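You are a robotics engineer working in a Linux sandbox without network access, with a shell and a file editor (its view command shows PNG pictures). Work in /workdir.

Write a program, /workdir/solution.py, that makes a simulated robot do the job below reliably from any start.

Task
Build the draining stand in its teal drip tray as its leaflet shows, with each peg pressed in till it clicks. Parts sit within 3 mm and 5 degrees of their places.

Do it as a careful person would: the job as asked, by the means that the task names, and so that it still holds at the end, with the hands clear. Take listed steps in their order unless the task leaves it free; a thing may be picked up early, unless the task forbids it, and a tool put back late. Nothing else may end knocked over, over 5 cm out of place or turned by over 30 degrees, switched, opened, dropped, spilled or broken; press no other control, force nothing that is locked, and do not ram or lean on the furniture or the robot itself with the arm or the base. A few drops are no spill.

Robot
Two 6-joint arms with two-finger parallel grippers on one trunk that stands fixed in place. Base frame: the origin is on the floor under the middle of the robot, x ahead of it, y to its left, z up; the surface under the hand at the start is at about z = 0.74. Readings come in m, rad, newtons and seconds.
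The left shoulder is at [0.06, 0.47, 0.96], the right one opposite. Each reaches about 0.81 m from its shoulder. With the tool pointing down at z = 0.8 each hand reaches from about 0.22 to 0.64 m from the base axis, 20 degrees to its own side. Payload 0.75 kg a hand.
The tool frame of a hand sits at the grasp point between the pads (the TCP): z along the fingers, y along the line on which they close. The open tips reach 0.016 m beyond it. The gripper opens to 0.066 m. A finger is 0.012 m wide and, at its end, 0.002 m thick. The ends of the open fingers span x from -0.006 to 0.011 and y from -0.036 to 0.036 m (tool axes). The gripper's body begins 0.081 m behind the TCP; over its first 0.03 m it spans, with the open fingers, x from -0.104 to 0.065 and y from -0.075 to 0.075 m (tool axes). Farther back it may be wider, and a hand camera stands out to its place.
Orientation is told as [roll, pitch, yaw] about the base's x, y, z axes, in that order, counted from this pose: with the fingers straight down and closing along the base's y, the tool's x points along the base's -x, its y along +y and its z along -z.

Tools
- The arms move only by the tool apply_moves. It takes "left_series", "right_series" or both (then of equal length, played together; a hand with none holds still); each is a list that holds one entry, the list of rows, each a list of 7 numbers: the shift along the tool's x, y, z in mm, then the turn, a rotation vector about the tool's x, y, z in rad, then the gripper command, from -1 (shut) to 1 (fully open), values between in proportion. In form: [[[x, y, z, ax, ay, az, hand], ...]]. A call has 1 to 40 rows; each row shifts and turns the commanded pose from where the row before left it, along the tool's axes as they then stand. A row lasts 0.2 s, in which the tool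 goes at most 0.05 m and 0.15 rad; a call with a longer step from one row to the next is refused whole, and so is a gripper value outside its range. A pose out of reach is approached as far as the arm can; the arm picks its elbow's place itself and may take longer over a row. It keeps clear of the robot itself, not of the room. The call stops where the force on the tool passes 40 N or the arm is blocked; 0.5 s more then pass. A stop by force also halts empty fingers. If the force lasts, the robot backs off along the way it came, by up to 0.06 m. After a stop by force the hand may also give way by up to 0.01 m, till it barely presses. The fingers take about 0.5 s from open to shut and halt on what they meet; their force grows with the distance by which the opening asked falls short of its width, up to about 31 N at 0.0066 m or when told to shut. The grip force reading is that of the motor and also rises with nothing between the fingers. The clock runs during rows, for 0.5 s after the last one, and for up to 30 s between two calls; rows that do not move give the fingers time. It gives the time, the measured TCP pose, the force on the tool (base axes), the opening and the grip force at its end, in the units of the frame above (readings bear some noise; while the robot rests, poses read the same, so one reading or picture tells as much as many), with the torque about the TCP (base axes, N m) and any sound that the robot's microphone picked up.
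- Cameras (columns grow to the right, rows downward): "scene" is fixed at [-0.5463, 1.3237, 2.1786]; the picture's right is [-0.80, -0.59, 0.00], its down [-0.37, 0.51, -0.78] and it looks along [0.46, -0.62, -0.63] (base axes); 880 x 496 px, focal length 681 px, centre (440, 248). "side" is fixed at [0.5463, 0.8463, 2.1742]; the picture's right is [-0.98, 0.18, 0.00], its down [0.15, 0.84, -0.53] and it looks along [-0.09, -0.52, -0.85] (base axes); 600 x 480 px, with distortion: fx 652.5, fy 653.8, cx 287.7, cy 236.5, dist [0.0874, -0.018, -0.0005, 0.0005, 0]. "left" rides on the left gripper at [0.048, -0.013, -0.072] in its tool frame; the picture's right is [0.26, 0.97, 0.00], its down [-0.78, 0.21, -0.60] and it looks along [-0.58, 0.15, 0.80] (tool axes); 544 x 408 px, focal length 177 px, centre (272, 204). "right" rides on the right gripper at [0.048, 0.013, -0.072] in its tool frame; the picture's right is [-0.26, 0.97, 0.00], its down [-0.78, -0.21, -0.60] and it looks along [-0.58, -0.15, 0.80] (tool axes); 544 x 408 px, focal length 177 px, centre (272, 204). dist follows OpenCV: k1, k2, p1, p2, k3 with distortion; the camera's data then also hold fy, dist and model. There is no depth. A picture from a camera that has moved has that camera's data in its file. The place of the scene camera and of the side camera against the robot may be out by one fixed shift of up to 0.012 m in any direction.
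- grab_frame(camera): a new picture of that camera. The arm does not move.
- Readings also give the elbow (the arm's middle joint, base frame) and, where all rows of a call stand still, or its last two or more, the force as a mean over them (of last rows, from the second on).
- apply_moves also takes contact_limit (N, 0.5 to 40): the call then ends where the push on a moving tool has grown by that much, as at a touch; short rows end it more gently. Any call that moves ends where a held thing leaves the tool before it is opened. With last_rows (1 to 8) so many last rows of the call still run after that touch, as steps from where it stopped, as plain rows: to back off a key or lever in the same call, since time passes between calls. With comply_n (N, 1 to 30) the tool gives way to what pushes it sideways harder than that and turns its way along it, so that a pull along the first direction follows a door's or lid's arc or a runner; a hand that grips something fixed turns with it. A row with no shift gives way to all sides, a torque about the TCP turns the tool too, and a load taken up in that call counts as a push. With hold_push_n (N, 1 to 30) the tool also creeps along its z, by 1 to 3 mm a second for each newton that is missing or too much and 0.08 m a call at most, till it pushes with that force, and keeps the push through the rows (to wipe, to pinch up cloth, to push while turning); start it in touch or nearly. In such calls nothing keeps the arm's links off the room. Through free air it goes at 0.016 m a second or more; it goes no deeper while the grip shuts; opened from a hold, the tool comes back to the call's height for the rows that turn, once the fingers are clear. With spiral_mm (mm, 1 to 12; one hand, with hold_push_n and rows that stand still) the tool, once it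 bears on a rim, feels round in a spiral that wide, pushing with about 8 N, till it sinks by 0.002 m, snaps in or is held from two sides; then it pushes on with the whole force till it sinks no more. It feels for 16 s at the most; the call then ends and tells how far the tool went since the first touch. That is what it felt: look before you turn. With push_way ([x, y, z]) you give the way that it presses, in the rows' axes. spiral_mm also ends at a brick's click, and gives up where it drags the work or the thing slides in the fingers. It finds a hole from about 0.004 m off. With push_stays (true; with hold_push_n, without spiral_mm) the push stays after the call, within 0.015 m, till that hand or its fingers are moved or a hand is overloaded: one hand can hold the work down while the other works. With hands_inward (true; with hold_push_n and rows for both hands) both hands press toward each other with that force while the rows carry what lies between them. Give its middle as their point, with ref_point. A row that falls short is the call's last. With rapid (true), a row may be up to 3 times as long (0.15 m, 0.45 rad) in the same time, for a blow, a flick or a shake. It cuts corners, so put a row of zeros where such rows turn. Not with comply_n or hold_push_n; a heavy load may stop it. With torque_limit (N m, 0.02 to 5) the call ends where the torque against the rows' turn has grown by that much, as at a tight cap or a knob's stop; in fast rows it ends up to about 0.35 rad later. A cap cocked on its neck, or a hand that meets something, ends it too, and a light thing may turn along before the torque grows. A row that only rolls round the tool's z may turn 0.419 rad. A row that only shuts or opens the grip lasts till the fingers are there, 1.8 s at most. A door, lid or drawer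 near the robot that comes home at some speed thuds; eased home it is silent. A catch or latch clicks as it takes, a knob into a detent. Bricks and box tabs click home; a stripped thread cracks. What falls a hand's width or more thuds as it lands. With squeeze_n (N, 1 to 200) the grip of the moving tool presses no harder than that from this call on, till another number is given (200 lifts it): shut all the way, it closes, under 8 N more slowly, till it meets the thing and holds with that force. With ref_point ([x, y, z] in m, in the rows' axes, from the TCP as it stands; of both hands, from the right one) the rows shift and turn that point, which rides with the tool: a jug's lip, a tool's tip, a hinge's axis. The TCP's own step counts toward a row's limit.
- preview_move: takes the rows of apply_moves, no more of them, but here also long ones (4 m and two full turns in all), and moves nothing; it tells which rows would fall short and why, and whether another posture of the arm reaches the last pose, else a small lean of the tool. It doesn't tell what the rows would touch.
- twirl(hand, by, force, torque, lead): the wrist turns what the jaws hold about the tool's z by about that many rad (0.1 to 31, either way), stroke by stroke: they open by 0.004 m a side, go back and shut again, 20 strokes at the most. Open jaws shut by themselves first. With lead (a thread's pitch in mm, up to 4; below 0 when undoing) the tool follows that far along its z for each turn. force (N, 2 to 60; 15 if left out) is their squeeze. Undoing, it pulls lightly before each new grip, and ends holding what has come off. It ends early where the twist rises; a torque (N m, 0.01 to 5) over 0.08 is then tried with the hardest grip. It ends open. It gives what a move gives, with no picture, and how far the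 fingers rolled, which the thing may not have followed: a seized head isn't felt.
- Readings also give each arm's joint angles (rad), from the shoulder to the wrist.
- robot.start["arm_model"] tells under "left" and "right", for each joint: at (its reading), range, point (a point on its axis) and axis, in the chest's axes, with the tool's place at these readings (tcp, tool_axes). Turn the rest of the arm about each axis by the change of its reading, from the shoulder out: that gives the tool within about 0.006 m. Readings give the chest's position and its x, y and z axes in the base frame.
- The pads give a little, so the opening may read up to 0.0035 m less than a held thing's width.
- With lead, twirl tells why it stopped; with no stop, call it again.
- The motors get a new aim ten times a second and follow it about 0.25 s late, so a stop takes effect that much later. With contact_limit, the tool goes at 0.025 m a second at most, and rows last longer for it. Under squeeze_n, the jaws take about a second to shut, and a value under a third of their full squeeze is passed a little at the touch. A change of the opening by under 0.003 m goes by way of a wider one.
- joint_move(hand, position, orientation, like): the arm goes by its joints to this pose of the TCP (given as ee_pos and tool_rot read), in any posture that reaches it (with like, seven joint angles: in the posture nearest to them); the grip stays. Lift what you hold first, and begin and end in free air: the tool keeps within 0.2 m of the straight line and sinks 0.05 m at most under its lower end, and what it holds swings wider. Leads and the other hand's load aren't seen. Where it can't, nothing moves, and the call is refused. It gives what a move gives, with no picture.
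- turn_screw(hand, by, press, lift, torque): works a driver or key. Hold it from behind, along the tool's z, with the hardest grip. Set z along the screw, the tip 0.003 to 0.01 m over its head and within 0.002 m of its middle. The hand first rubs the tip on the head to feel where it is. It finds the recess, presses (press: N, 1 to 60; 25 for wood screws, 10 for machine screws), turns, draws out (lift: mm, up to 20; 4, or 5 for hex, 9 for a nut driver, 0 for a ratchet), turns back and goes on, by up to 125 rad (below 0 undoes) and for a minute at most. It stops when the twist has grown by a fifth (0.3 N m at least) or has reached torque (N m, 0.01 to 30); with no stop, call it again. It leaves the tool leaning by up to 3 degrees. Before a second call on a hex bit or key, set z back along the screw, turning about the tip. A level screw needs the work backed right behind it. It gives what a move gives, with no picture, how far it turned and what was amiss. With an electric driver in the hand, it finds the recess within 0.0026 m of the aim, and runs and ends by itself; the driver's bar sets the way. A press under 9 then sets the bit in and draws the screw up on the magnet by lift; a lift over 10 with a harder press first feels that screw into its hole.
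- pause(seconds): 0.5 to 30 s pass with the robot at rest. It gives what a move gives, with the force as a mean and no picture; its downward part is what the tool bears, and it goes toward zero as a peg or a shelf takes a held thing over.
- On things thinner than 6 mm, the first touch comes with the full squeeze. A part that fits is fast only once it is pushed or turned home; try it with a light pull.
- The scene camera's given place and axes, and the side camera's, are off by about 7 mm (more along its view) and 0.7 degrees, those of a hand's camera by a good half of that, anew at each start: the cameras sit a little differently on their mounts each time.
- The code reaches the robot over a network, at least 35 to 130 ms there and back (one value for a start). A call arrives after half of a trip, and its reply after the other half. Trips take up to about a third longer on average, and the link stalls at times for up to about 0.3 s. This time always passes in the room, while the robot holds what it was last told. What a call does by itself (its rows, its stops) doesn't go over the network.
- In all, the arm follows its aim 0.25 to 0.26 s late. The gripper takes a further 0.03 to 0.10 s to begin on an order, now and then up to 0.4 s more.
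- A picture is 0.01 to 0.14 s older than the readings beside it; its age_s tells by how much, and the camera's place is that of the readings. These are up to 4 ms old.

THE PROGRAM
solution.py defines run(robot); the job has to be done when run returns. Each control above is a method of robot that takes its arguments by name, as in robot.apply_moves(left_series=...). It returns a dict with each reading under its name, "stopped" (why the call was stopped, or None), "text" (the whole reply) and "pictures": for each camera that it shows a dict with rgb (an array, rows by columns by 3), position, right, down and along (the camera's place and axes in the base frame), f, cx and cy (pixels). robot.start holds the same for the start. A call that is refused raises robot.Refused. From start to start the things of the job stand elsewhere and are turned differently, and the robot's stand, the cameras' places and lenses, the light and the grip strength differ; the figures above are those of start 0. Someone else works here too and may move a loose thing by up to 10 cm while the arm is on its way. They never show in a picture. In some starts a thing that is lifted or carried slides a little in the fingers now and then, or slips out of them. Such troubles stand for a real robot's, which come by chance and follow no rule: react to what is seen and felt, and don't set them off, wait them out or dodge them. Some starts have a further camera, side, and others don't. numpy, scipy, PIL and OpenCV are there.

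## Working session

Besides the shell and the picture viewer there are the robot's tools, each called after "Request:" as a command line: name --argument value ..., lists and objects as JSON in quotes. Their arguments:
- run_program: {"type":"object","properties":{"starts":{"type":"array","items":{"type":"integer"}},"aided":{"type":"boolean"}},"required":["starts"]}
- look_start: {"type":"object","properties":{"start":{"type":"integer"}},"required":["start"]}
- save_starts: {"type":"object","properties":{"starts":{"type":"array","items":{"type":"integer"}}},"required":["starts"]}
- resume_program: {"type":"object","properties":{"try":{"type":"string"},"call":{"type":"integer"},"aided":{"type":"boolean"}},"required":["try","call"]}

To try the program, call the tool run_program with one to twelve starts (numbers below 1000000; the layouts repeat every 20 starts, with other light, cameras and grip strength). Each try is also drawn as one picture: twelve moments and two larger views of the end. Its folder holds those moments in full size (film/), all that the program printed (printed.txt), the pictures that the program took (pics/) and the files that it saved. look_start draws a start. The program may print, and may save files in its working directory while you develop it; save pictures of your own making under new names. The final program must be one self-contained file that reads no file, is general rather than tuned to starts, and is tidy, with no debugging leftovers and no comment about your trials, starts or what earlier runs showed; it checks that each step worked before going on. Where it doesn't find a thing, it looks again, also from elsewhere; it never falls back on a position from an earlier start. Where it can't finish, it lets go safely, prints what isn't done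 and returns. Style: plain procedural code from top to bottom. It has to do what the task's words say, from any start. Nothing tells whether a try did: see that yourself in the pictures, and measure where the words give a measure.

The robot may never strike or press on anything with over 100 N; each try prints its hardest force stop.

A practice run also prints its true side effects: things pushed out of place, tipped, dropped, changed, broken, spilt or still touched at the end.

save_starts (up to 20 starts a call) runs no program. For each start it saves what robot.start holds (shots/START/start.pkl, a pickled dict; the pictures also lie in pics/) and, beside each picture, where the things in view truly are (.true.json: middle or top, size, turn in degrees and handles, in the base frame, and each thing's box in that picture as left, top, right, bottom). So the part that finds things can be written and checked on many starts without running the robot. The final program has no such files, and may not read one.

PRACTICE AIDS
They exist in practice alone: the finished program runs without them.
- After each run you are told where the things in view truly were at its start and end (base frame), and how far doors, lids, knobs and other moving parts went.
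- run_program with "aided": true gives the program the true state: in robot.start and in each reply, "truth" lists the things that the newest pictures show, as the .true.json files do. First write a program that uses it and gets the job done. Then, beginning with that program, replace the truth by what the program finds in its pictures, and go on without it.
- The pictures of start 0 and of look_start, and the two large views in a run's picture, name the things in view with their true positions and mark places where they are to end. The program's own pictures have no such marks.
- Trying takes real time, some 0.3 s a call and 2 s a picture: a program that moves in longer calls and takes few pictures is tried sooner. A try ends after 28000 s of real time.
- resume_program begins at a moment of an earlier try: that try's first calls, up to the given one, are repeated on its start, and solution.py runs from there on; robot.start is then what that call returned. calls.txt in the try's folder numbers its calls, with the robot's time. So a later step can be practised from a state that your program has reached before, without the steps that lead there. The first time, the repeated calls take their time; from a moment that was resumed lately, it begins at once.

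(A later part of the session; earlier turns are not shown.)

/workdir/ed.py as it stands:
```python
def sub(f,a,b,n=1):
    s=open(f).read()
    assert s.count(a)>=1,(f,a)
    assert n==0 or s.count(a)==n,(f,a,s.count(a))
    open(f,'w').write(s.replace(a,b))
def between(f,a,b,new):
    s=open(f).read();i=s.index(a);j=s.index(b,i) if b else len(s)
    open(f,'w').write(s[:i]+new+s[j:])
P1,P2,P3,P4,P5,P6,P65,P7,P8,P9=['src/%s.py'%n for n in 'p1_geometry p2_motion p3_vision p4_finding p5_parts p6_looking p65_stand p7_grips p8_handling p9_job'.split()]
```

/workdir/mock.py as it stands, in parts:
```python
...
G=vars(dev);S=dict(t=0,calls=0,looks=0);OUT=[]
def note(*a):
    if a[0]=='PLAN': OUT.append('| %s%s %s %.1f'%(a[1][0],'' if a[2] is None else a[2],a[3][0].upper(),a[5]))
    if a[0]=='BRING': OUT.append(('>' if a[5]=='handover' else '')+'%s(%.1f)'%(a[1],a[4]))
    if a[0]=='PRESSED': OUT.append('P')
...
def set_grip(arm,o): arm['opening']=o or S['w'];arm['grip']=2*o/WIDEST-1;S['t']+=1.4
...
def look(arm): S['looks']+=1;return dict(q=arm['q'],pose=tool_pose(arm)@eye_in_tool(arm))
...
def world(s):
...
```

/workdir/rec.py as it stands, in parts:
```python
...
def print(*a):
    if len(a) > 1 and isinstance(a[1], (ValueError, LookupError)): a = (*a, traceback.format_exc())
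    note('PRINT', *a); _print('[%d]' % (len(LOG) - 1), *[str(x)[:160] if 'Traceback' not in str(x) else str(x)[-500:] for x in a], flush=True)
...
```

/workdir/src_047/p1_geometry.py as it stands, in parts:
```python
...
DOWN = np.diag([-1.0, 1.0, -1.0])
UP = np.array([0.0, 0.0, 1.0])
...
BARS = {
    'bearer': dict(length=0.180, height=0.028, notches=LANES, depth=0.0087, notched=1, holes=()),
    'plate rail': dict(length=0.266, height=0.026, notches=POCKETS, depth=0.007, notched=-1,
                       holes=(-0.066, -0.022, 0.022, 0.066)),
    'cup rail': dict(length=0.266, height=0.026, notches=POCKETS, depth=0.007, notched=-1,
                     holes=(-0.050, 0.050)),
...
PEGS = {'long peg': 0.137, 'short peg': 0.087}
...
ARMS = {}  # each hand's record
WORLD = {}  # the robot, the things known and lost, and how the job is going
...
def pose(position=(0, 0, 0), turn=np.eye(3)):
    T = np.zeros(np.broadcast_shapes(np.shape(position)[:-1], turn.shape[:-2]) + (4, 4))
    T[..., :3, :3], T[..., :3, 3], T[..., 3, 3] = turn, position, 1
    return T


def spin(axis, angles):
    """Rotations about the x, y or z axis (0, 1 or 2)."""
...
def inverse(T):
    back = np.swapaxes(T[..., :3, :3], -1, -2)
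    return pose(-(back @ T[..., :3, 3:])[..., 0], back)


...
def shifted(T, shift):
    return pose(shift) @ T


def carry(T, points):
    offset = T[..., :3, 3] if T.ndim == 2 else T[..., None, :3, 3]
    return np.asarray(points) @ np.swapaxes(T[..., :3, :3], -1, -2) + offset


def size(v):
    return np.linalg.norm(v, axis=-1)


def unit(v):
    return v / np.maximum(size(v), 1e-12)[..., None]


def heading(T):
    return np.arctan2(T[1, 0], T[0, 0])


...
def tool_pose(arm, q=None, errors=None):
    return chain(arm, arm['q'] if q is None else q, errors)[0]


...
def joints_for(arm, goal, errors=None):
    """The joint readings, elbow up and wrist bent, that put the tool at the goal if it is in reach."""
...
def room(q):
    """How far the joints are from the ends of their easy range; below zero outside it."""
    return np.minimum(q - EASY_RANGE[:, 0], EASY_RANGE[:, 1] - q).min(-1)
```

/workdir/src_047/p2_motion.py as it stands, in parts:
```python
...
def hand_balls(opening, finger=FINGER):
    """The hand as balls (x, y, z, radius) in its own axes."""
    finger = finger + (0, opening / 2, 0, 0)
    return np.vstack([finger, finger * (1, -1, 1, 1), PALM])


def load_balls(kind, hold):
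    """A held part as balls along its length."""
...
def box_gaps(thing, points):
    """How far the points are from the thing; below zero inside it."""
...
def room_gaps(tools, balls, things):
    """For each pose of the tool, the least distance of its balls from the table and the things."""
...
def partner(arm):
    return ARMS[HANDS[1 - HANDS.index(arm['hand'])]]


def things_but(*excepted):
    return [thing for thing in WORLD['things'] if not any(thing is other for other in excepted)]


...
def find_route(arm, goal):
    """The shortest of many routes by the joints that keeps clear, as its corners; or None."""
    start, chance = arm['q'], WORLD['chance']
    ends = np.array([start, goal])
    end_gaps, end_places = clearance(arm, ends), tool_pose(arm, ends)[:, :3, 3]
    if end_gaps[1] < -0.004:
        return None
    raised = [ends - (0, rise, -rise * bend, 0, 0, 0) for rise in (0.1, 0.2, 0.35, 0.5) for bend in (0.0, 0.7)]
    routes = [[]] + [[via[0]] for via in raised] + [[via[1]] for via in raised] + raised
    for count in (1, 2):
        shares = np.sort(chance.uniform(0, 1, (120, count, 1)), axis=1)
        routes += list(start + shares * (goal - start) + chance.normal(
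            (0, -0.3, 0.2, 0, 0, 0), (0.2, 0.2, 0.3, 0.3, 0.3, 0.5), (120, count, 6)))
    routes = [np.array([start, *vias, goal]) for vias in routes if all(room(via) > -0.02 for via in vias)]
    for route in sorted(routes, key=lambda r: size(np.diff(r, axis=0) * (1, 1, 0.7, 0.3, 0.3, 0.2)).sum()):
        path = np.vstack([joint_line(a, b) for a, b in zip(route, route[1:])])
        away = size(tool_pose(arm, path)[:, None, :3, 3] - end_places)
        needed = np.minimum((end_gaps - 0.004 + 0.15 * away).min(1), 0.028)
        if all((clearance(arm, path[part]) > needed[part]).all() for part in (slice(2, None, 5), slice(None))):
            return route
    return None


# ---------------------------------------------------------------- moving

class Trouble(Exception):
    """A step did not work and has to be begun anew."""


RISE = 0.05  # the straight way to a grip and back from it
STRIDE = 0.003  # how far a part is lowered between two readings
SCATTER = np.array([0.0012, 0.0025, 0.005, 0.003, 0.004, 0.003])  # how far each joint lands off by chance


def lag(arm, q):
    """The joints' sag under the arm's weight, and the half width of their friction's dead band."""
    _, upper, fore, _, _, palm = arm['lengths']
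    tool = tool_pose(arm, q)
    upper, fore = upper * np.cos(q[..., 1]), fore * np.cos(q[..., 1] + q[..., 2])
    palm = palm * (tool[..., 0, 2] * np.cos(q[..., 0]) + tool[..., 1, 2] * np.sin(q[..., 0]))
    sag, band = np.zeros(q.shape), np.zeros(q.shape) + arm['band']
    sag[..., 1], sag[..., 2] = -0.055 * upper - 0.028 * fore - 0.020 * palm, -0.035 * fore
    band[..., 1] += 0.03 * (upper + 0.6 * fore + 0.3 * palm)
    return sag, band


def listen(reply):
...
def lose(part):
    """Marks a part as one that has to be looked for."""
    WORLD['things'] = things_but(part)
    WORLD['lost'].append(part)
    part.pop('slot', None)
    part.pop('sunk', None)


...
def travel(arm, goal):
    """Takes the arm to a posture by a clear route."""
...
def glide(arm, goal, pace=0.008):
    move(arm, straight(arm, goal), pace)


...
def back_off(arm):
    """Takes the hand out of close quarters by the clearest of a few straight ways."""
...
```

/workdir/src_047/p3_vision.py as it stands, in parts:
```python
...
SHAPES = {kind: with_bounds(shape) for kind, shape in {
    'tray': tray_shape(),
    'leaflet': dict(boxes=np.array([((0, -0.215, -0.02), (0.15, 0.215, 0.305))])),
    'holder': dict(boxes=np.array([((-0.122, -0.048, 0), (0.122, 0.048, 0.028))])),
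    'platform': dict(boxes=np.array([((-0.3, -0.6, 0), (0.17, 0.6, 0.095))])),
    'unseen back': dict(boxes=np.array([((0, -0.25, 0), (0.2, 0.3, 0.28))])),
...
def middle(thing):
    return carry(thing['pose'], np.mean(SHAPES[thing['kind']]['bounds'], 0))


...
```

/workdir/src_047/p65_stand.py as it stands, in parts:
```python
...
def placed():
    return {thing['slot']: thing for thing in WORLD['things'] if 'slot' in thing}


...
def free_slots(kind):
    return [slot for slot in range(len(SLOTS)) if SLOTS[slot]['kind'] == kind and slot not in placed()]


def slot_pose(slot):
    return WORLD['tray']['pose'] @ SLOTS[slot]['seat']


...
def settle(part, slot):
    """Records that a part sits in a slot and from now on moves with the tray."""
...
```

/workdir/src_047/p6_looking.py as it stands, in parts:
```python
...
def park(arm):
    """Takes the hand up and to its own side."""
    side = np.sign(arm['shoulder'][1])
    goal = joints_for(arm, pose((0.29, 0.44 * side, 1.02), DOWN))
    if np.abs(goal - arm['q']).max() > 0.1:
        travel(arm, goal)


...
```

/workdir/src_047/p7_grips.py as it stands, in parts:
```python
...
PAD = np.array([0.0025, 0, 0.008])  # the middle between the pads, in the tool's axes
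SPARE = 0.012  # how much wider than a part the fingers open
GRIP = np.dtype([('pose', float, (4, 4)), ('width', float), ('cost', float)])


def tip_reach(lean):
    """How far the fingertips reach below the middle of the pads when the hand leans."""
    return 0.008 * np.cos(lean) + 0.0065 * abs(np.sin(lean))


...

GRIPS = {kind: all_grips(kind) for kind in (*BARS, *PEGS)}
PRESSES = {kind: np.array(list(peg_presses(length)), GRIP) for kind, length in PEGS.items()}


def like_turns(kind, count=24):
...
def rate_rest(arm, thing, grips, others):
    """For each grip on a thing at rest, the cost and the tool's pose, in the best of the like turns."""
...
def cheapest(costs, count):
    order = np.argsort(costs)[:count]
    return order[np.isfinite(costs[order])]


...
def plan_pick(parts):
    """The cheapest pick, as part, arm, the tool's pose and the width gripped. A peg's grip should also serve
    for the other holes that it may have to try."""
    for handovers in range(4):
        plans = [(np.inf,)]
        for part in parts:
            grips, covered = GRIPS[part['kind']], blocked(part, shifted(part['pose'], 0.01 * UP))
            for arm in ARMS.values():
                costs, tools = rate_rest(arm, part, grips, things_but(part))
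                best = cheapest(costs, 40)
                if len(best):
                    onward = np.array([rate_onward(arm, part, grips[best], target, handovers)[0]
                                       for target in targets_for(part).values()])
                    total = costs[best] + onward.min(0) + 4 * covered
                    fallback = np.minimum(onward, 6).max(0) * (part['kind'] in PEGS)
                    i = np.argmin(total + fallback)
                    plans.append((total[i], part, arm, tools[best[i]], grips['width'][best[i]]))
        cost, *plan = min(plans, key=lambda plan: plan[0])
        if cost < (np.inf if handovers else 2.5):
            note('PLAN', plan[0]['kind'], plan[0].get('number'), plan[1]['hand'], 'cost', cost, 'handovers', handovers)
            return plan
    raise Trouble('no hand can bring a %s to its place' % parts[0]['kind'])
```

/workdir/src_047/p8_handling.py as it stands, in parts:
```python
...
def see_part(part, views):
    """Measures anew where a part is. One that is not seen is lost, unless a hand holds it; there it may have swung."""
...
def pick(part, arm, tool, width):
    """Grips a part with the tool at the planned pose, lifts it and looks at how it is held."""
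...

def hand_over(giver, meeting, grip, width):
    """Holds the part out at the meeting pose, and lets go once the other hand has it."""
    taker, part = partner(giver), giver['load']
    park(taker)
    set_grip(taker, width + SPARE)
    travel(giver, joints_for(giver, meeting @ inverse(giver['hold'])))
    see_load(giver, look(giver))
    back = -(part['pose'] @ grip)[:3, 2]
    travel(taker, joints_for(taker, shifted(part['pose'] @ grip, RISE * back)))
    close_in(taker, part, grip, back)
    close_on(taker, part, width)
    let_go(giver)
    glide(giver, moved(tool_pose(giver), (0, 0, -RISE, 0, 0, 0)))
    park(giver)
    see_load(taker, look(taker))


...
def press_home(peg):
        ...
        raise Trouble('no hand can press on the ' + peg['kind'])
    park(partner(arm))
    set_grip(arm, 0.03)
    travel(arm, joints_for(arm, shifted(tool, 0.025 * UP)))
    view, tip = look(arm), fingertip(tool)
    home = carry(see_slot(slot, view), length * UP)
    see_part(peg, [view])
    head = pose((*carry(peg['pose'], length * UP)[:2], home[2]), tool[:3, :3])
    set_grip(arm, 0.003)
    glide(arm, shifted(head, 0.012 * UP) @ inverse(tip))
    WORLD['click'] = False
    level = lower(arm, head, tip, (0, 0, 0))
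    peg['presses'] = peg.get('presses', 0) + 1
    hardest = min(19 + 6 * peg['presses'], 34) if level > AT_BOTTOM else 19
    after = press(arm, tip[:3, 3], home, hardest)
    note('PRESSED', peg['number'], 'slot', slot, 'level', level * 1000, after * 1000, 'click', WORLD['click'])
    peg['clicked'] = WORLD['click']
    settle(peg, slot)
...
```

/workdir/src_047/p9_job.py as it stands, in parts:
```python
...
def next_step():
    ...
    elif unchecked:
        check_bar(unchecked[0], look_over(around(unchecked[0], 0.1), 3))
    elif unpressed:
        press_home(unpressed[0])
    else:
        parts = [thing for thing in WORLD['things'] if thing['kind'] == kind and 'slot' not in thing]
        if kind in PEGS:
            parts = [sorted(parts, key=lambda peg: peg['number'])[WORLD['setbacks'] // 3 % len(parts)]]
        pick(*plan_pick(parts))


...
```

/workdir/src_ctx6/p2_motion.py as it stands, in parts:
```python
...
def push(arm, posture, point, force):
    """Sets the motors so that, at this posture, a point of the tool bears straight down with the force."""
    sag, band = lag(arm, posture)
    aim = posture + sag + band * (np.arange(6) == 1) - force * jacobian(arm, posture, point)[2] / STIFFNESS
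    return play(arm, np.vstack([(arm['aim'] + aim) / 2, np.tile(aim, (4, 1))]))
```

View /workdir/v/a.png

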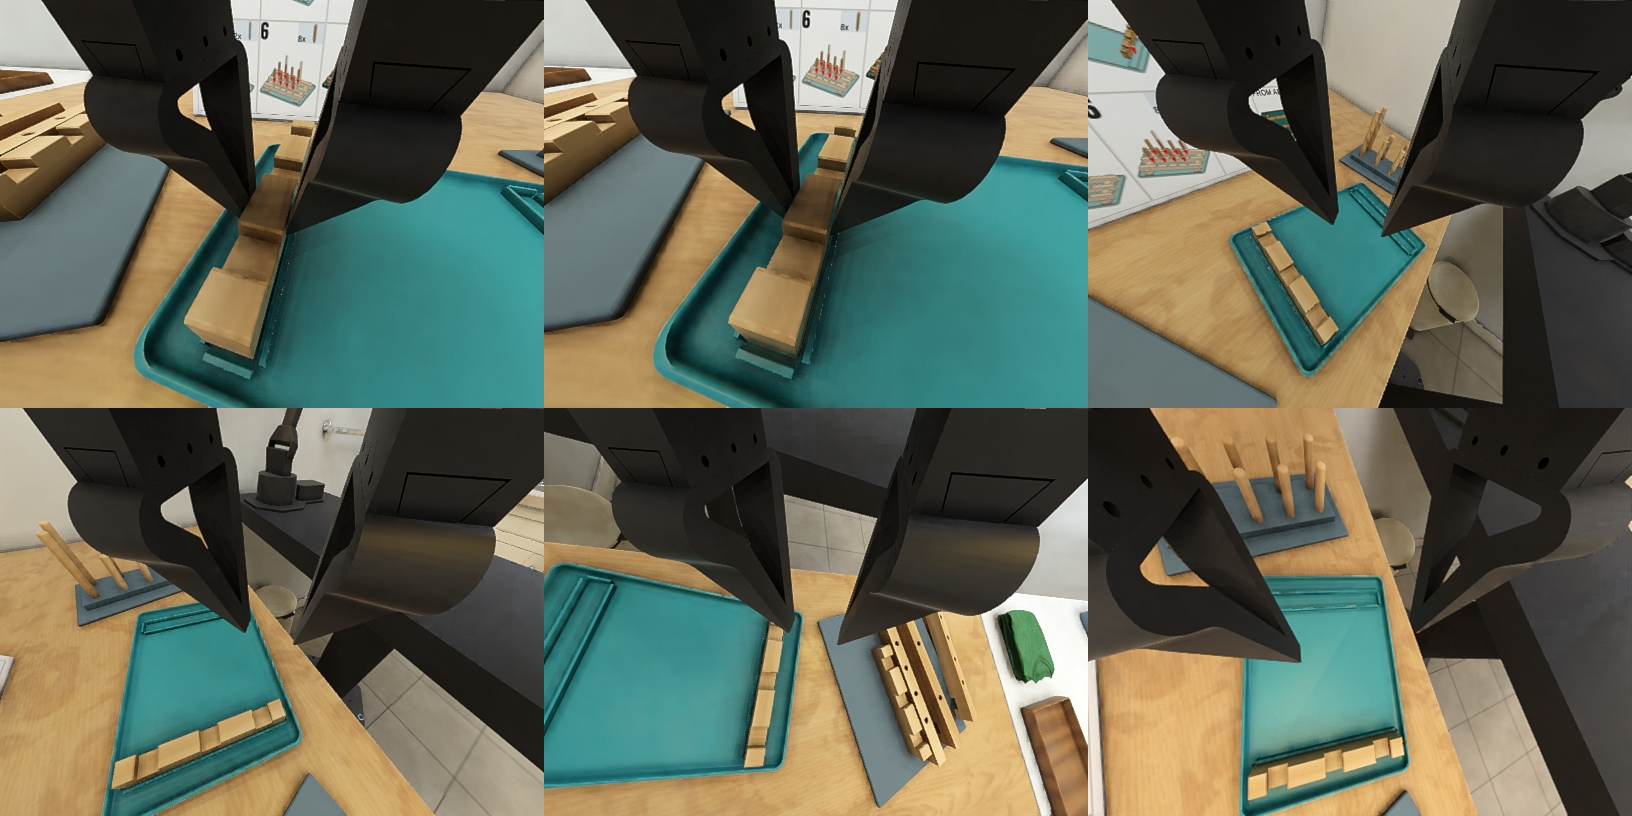

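```bash
cd /workdir && python3 - <<'E'
from ed import *
sub(P7,"SPARE = 0.012  # how much wider than a part the fingers open\n","SPARE = 0.012  # how much wider than a part the fingers open\nNEARLY_SHUT = 0.003  # their opening for pressing and pushing\n")
sub(P7,"GRIPS = {kind: all_grips",'''def bar_pushes(length, **_):
    """Poses of the fingertips just off a bar's end face."""
    for lean in np.radians(np.arange(-30, 31, 10)):
        for turn in spin(1, lean) @ spin(2, np.array([0, np.pi])) @ DOWN:
            at_pads = pose((-length / 2 - 0.018, 0, 0.003 + tip_reach(lean)), turn)
            yield at_pads @ pose(-PAD), NEARLY_SHUT - SPARE, (lean / 0.7) ** 2


GRIPS = {kind: all_grips''')
sub(P7,"GRIP) for kind, length in PEGS.items()}\n","GRIP) for kind, length in PEGS.items()}\nPUSHES = {kind: np.array(list(bar_pushes(**sizes)), GRIP) for kind, sizes in BARS.items()}\n")
sub(P7,'''    """The cheapest pick, as part, arm, the tool's pose and the width gripped. A peg's grip should also serve
    for the other holes that it may have to try."""''','''    """The cheapest pick, as part, arm, the tool's pose and the width gripped; or None. A peg's grip should also
    serve for the other holes that it may have to try."""''')
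between(P7,"    raise Trouble('no hand can bring a",None,'''    return None


def grip_cost(parts, bar, shift):
    """The cost of the best grip on any of the parts, were a bar shifted."""
    pushed = dict(bar, pose=shifted(bar['pose'], shift))
    cases = [(pushed, things_but(bar)) if part is bar else (part, things_but(part, bar) + [pushed]) for part in parts]
    return min(rate_rest(arm, part, GRIPS[part['kind']], others)[0].min()
               for part, others in cases for arm in ARMS.values())


def open_pushes(arm, bar):
    """The pushes along its length that the arm can give a bar, as cost, the tool's first pose and the shift."""
    along, others, lengths = bar['pose'][:3, 0], things_but(bar), np.arange(0.015, 0.16, 0.015)
    upright = pose(middle(bar), spin(2, heading(bar['pose'])) @ spin(1, -np.arcsin(along[2])))
    costs, tools = rate_rest(arm, dict(bar, pose=upright), PUSHES[bar['kind']], others)
    for way in np.outer((1, -1), unit(along * (1, 1, 0))):
        shifts = lengths[:, None] * way
        places = shifted(bar['pose'], shifts)
        free = room_gaps(shifted(places, 0.015 * way), load_balls(bar['kind'], np.eye(4)), others) > -0.008
        free &= (np.abs(places[:, :2, 3] - (0.5, 0.06)) < (0.17, 0.46)).all(1)
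        behind = np.where((middle(bar) - tools[:, :3, 3]) @ way > 0, costs, np.inf)
        reached = 0
        for i in cheapest(behind, 6):
            path = shifted(tools[i], shifts + 0.01 * way)
            clear = free & (room_gaps(path, hand_balls(NEARLY_SHUT), others) > 0)
            clear &= (room(joints_for(arm, np.array([path, shifted(path, RISE * UP)]))) > 0).all(0)
            for shift in shifts[reached:np.cumprod(clear).sum()]:
                reached += 1
                yield costs[i] + 15 * size(shift), tools[i], shift


def plan_push(parts):
    """The cheapest push that lets the fingers get round one of the parts, as bar, arm, the tool's pose and shift."""
    plans, now = [(np.inf,)], grip_cost(parts, parts[0], np.zeros(3))
    for bar in things_but(*placed().values()):
        if bar['kind'] in BARS and any(box_gaps(bar, middle(part)) < 0.1 for part in parts):
            for arm in ARMS.values():
                for cost, tool, shift in open_pushes(arm, bar):
                    then = grip_cost(parts, bar, shift)
                    if then < now - 0.5:
                        plans.append((cost + then, bar, arm, tool, shift))
    cost, *plan = min(plans, key=lambda plan: plan[0])
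    if not np.isfinite(cost):
        raise Trouble('no hand can bring a %s to its place' % parts[0]['kind'])
    note('PUSH', plan[0]['kind'], plan[1]['hand'], plan[3] * 1000, 'cost', cost)
    return plan
''')
sub(P8,"def hand_over(",'''def push(bar, arm, tool, shift):
    """Slides a bar along its length with the fingertips against its end. It is then looked for anew."""
    at_end, way = inverse(bar['pose']) @ tool, unit(shift)
    park(partner(arm))
    set_grip(arm, 0.04)
    travel(arm, joints_for(arm, shifted(tool, RISE * UP)))
    see_part(bar, [look(arm)])
    set_grip(arm, NEARLY_SHUT)
    for offset in (0.02 * UP, np.zeros(3), shift + 0.01 * way, shift - 0.01 * way + RISE * UP):
        goal = shifted(bar['pose'] @ at_end, offset)
        glide(arm, goal, 0.005)
        note('push', (tool_pose(arm) - goal)[:3, 3] * 1000, arm['force'])
        if size((tool_pose(arm) - goal)[:3, 3]) > 0.008:
            break
    lose(bar)
    back_off(arm)


def hand_over(''')
sub(P8,"    set_grip(arm, 0.003)\n","    set_grip(arm, NEARLY_SHUT)\n")
sub(P9,"        pick(*plan_pick(parts))\n","""        plan = plan_pick(parts)
        if plan:
            pick(*plan)
        else:
            push(*plan_push(parts))
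""")
E
cat > t71.py <<'E'
# moved bars: how often is there no plan, and does a push help?
from mock import *
import mock,copy
G['note']=lambda *a:None
rng=np.random.default_rng(int(sys.argv[1]));tot=bad=fixed=0
for s in map(int,sys.argv[2:]):
  for rep in range(7):
    world(s);WORLD['streak']=0
    kind=rng.choice(['bearer','plate rail'])
    for k in (['bearer'] if kind!='bearer' else []):
        for p,sl in zip([t for t in WORLD['things'] if t['kind']==k],free_slots(k)): p['pose']=slot_pose(sl);settle(p,sl)
    parts=[t for t in WORLD['things'] if t['kind']==kind];b=parts[rng.integers(2)]
    for _ in range(50):
        d=rng.choice([0.03,0.03,rng.uniform(0.03,0.1)]);a=rng.uniform(0,6.283);sh=d*np.array([np.cos(a),np.sin(a),0])
        P=np.vstack([carry(shifted(b['pose'],sh*f),SHAPES[kind]['edges'][:,:3]) for f in (0.25,0.5,0.75,1)])
        g=min(box_gaps(o,P).min() for o in things_but(b))
        if g>0.0003: break
    else: continue
    b['pose']=shifted(b['pose'],sh);tot+=1;log=[];t0=time.time()
    for _ in range(6):
        parts=[t for t in WORLD['things'] if t['kind']==kind and 'slot' not in t]
        if not parts: break
        if len(log)==0 and all(grip_cost([p],p,np.zeros(3))<0.9 for p in parts): break
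        plan=plan_pick(parts)
        if plan:
            sl=min(free_slots(kind),key=lambda sl:size(slot_pose(sl)[:3,3]-plan[1]['shoulder']));plan[0]['pose']=slot_pose(sl);settle(plan[0],sl)
            if log: log.append('picked')
        else:
            try:
                bar,arm,tool,shift=plan_push(parts);bar['pose']=shifted(bar['pose'],shift);log.append('push %s%s %s'%(bar['kind'],'*'*(bar is b),np.round(shift[:2]*1000)))
            except Trouble as e: log.append('FAIL');break
    if log: bad+=1;fixed+=log[-1]=='picked';print(s,kind,'at',middle(b)[:2]*1000,'moved',sh[:2]*1000,'gap %.0f'%(g*1000),log,'%.0fs'%(time.time()-t0),flush=True)
print('cases',tot,'no plan',bad,'fixed',fixed)
E
export OMP_NUM_THREADS=1 OPENBLAS_NUM_THREADS=1; (timeout 550 python3 t71.py 1 0 1 2 3 4 5 6 7 8 9 > o1.txt 2>&1 &  timeout 550 python3 t71.py 2 10 11 12 13 14 15 16 17 18 19 > o2.txt 2>&1; wait); cat o1.txt o2.txt
```

```text
3 plate rail at [ 434.77 -157.07] moved [16.96 24.74] gap 6 ['push plate rail* [75.  4.]', 'picked'] 1s
4 plate rail at [499. -94.] moved [-7.15 29.13] gap 1 ['push cup rail [90.  0.]', 'picked'] 1s
5 bearer at [ 472.91 -172.67] moved [15.08 25.94] gap 4 ['push plate rail [90.  0.]', 'picked'] 1s
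7 plate rail at [460. -77.] moved [-6.21 29.35] gap 2 ['push cup rail [90. -9.]', 'picked'] 1s
7 bearer at [ 432.82 -178.42] moved [13.14 26.97] gap 1 ['push plate rail [90. -9.]', 'picked'] 1s
cases 69 no plan 5 fixed 5
11 bearer at [332.17 -99.98] moved [ -8.92 -28.64] gap 1 ['push bearer* [45.  0.]', 'picked', 'picked'] 2s
12 plate rail at [535. -38.] moved [14.16 26.45] gap 15 ['push cup rail [120.   0.]', 'picked'] 1s
12 plate rail at [535. -38.] moved [29.27 -6.59] gap 12 ['push plate rail* [60.  0.]', 'picked'] 0s
13 plate rail at [459. -43.] moved [-27.93  10.96] gap 13 ['push cup rail [72. 19.]', 'picked'] 1s
14 plate rail at [ 451.48 -155.66] moved [-22.58  19.75] gap 9 ['push cup rail [75.  5.]', 'picked'] 1s
16 bearer at [ 504.19 -139.06] moved [17.09 24.65] gap 4 ['push bearer* [15. -1.]', 'picked', 'picked'] 3s
16 bearer at [ 504.19 -139.06] moved [ 14.34 -26.35] gap 5 ['push bearer* [15. -1.]', 'picked', 'picked'] 2s
16 bearer at [389.81  37.06] moved [  7.56 -30.04] gap 1 ['push bearer [45. -4.]', 'picked', 'picked'] 3s
cases 70 no plan 8 fixed 8
```

```bash
cd /workdir; ls; ls src; wc -l src/*; cat build.sh; cat final.py
```

```text
an2.py
an3.py
an4.py
an5.py
an6.py
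an7.py
ba.py
base.py
build.sh
cl.py
dev.py
e1.py
e10.py
e11.py
e12.py
e13.py
e14.py
e15.py
e2.py
e3.py
e4.py
e5.py
e6.py
e7.py
e8.py
e9.py
ed.py
exp1.py
exp2.py
exp3.py
exp4.py
exp5.py
exp6.py
exp_drop.py
fake.py
final.py
jm.py
jm2.py
jm3.py
kfit.py
lint.py
lst.py
m1.txt
m2.txt
m_dbg.py
mock.py
mon.txt
mont.py
o1.txt
o2.txt
ortho.py
pics
plot.py
raw.py
rec.py
resume.py
runs
sfm.py
sh.py
shots
solution.py
solution_043.py
solution_046.py
solution_047.py
src
src_046
src_047
src_ctx10
src_ctx11
src_ctx6
src_ctx7
src_ctx8
src_ctx9
src_old
start0
t1.py
t10.py
t11.py
t12.py
t13.py
t14.py
t15.py
t16.py
t17.py
t18.py
t19.py
t2.py
t20.py
t3.py
t30.py
t31.py
t32.py
t33.py
t34.py
t35.py
t36.py
t37.py
t38.py
t39.py
t4.py
t40.py
t41.py
t42.py
t43.py
t44.py
t45.py
t46.py
t47.py
t48.py
t49.py
t5.py
t50.py
t51.py
t52.py
t53.py
t54.py
t55.py
t56.py
t57.py
t58.py
t59.py
t6.py
t60.py
t61.py
t62.py
t63.py
t64.py
t65.py
t66.py
t67.py
t68.py
t69.py
t7.py
t70.py
t71.py
t8.py
t9.py
v
p1_geometry.py
p2_motion.py
p3_vision.py
p4_finding.py
p5_parts.py
p65_stand.py
p6_looking.py
p7_grips.py
p8_handling.py
p9_job.py
   229 src/p1_geometry.py
   333 src/p2_motion.py
   332 src/p3_vision.py
    86 src/p4_finding.py
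   241 src/p5_parts.py
    94 src/p65_stand.py
   111 src/p6_looking.py
   235 src/p7_grips.py
   372 src/p8_handling.py
   250 src/p9_job.py
  2283 total
#!/bin/bash
# build.sh [experiment file [run call]]: development build with recording; with run+call the state after that call is embedded
cd /workdir; cat src/p*.py $1 rec.py > solution.py
python3 - $2 $3 <<'PY'
import sys,pickle,base64
st=None
if len(sys.argv)>2:
    L=pickle.load(open(f'/workdir/runs/{sys.argv[1]}/log.pkl','rb'));st=base64.b64encode(L[int(sys.argv[2])+1][1]['blob']).decode()
open('/workdir/solution.py','a').write('STATE = %r\n'%st)
PY
python3 -c "import ast;ast.parse(open('solution.py').read())"; wc -l solution.py
# final.py [OUT]: the program without development lines
import glob,sys,re
text=''.join(open(f).read().strip('\n')+'\n\n\n' for f in sorted(glob.glob('/workdir/src/p*.py'),key=lambda f:float('0.'+re.search(r'/p(\d+)',f)[1])))
text=''.join(l for l in text.splitlines(True) if not l.lstrip().startswith('note('))
text=text.replace('    work()\n\n\ndef work():\n','').rstrip('\n')+'\n'
compile(text,'final','exec');assert 'note(' not in text and 'work()' not in text
open(sys.argv[1] if len(sys.argv)>1 else '/workdir/solution.py','w').write(text);print(text.count('\n'),'lines')
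```

```bash
cd /workdir; diff -r src_047 src
```

```text
diff -r src_047/p7_grips.py src/p7_grips.py
6a7
> NEARLY_SHUT = 0.003  # their opening for pressing and pushing
54a56,63
> def bar_pushes(length, **_):
>     """Poses of the fingertips just off a bar's end face."""
>     for lean in np.radians(np.arange(-30, 31, 10)):
>         for turn in spin(1, lean) @ spin(2, np.array([0, np.pi])) @ DOWN:
>             at_pads = pose((-length / 2 - 0.018, 0, 0.003 + tip_reach(lean)), turn)
>             yield at_pads @ pose(-PAD), NEARLY_SHUT - SPARE, (lean / 0.7) ** 2
> 
> 
56a66
> PUSHES = {kind: np.array(list(bar_pushes(**sizes)), GRIP) for kind, sizes in BARS.items()}
159,160c169,170
<     """The cheapest pick, as part, arm, the tool's pose and the width gripped. A peg's grip should also serve
<     for the other holes that it may have to try."""
---
>     """The cheapest pick, as part, arm, the tool's pose and the width gripped; or None. A peg's grip should also
>     serve for the other holes that it may have to try."""
179c189,235
<     raise Trouble('no hand can bring a %s to its place' % parts[0]['kind'])
---
>     return None
> 
> 
> def grip_cost(parts, bar, shift):
>     """The cost of the best grip on any of the parts, were a bar shifted."""
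>     pushed = dict(bar, pose=shifted(bar['pose'], shift))
>     cases = [(pushed, things_but(bar)) if part is bar else (part, things_but(part, bar) + [pushed]) for part in parts]
>     return min(rate_rest(arm, part, GRIPS[part['kind']], others)[0].min()
>                for part, others in cases for arm in ARMS.values())
> 
> 
> def open_pushes(arm, bar):
>     """The pushes along its length that the arm can give a bar, as cost, the tool's first pose and the shift."""
>     along, others, lengths = bar['pose'][:3, 0], things_but(bar), np.arange(0.015, 0.16, 0.015)
>     upright = pose(middle(bar), spin(2, heading(bar['pose'])) @ spin(1, -np.arcsin(along[2])))
>     costs, tools = rate_rest(arm, dict(bar, pose=upright), PUSHES[bar['kind']], others)
>     for way in np.outer((1, -1), unit(along * (1, 1, 0))):
>         shifts = lengths[:, None] * way
>         places = shifted(bar['pose'], shifts)
>         free = room_gaps(shifted(places, 0.015 * way), load_balls(bar['kind'], np.eye(4)), others) > -0.008
>         free &= (np.abs(places[:, :2, 3] - (0.5, 0.06)) < (0.17, 0.46)).all(1)
>         behind = np.where((middle(bar) - tools[:, :3, 3]) @ way > 0, costs, np.inf)
>         reached = 0
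>         for i in cheapest(behind, 6):
>             path = shifted(tools[i], shifts + 0.01 * way)
>             clear = free & (room_gaps(path, hand_balls(NEARLY_SHUT), others) > 0)
>             clear &= (room(joints_for(arm, np.array([path, shifted(path, RISE * UP)]))) > 0).all(0)
>             for shift in shifts[reached:np.cumprod(clear).sum()]:
>                 reached += 1
>                 yield costs[i] + 15 * size(shift), tools[i], shift
> 
> 
> def plan_push(parts):
>     """The cheapest push that lets the fingers get round one of the parts, as bar, arm, the tool's pose and shift."""
>     plans, now = [(np.inf,)], grip_cost(parts, parts[0], np.zeros(3))
>     for bar in things_but(*placed().values()):
>         if bar['kind'] in BARS and any(box_gaps(bar, middle(part)) < 0.1 for part in parts):
>             for arm in ARMS.values():
>                 for cost, tool, shift in open_pushes(arm, bar):
>                     then = grip_cost(parts, bar, shift)
>                     if then < now - 0.5:
>                         plans.append((cost + then, bar, arm, tool, shift))
>     cost, *plan = min(plans, key=lambda plan: plan[0])
>     if not np.isfinite(cost):
>         raise Trouble('no hand can bring a %s to its place' % parts[0]['kind'])
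>     note('PUSH', plan[0]['kind'], plan[1]['hand'], plan[3] * 1000, 'cost', cost)
>     return plan
diff -r src_047/p8_handling.py src/p8_handling.py
159a160,177
> def push(bar, arm, tool, shift):
>     """Slides a bar along its length with the fingertips against its end. It is then looked for anew."""
>     at_end, way = inverse(bar['pose']) @ tool, unit(shift)
>     park(partner(arm))
>     set_grip(arm, 0.04)
>     travel(arm, joints_for(arm, shifted(tool, RISE * UP)))
>     see_part(bar, [look(arm)])
>     set_grip(arm, NEARLY_SHUT)
>     for offset in (0.02 * UP, np.zeros(3), shift + 0.01 * way, shift - 0.01 * way + RISE * UP):
>         goal = shifted(bar['pose'] @ at_end, offset)
>         glide(arm, goal, 0.005)
>         note('push', (tool_pose(arm) - goal)[:3, 3] * 1000, arm['force'])
>         if size((tool_pose(arm) - goal)[:3, 3]) > 0.008:
>             break
>     lose(bar)
>     back_off(arm)
> 
> 
339c357
<     set_grip(arm, 0.003)
---
>     set_grip(arm, NEARLY_SHUT)
diff -r src_047/p9_job.py src/p9_job.py
164c164,168
<         pick(*plan_pick(parts))
---
>         plan = plan_pick(parts)
>         if plan:
>             pick(*plan)
>         else:
>             push(*plan_push(parts))
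```

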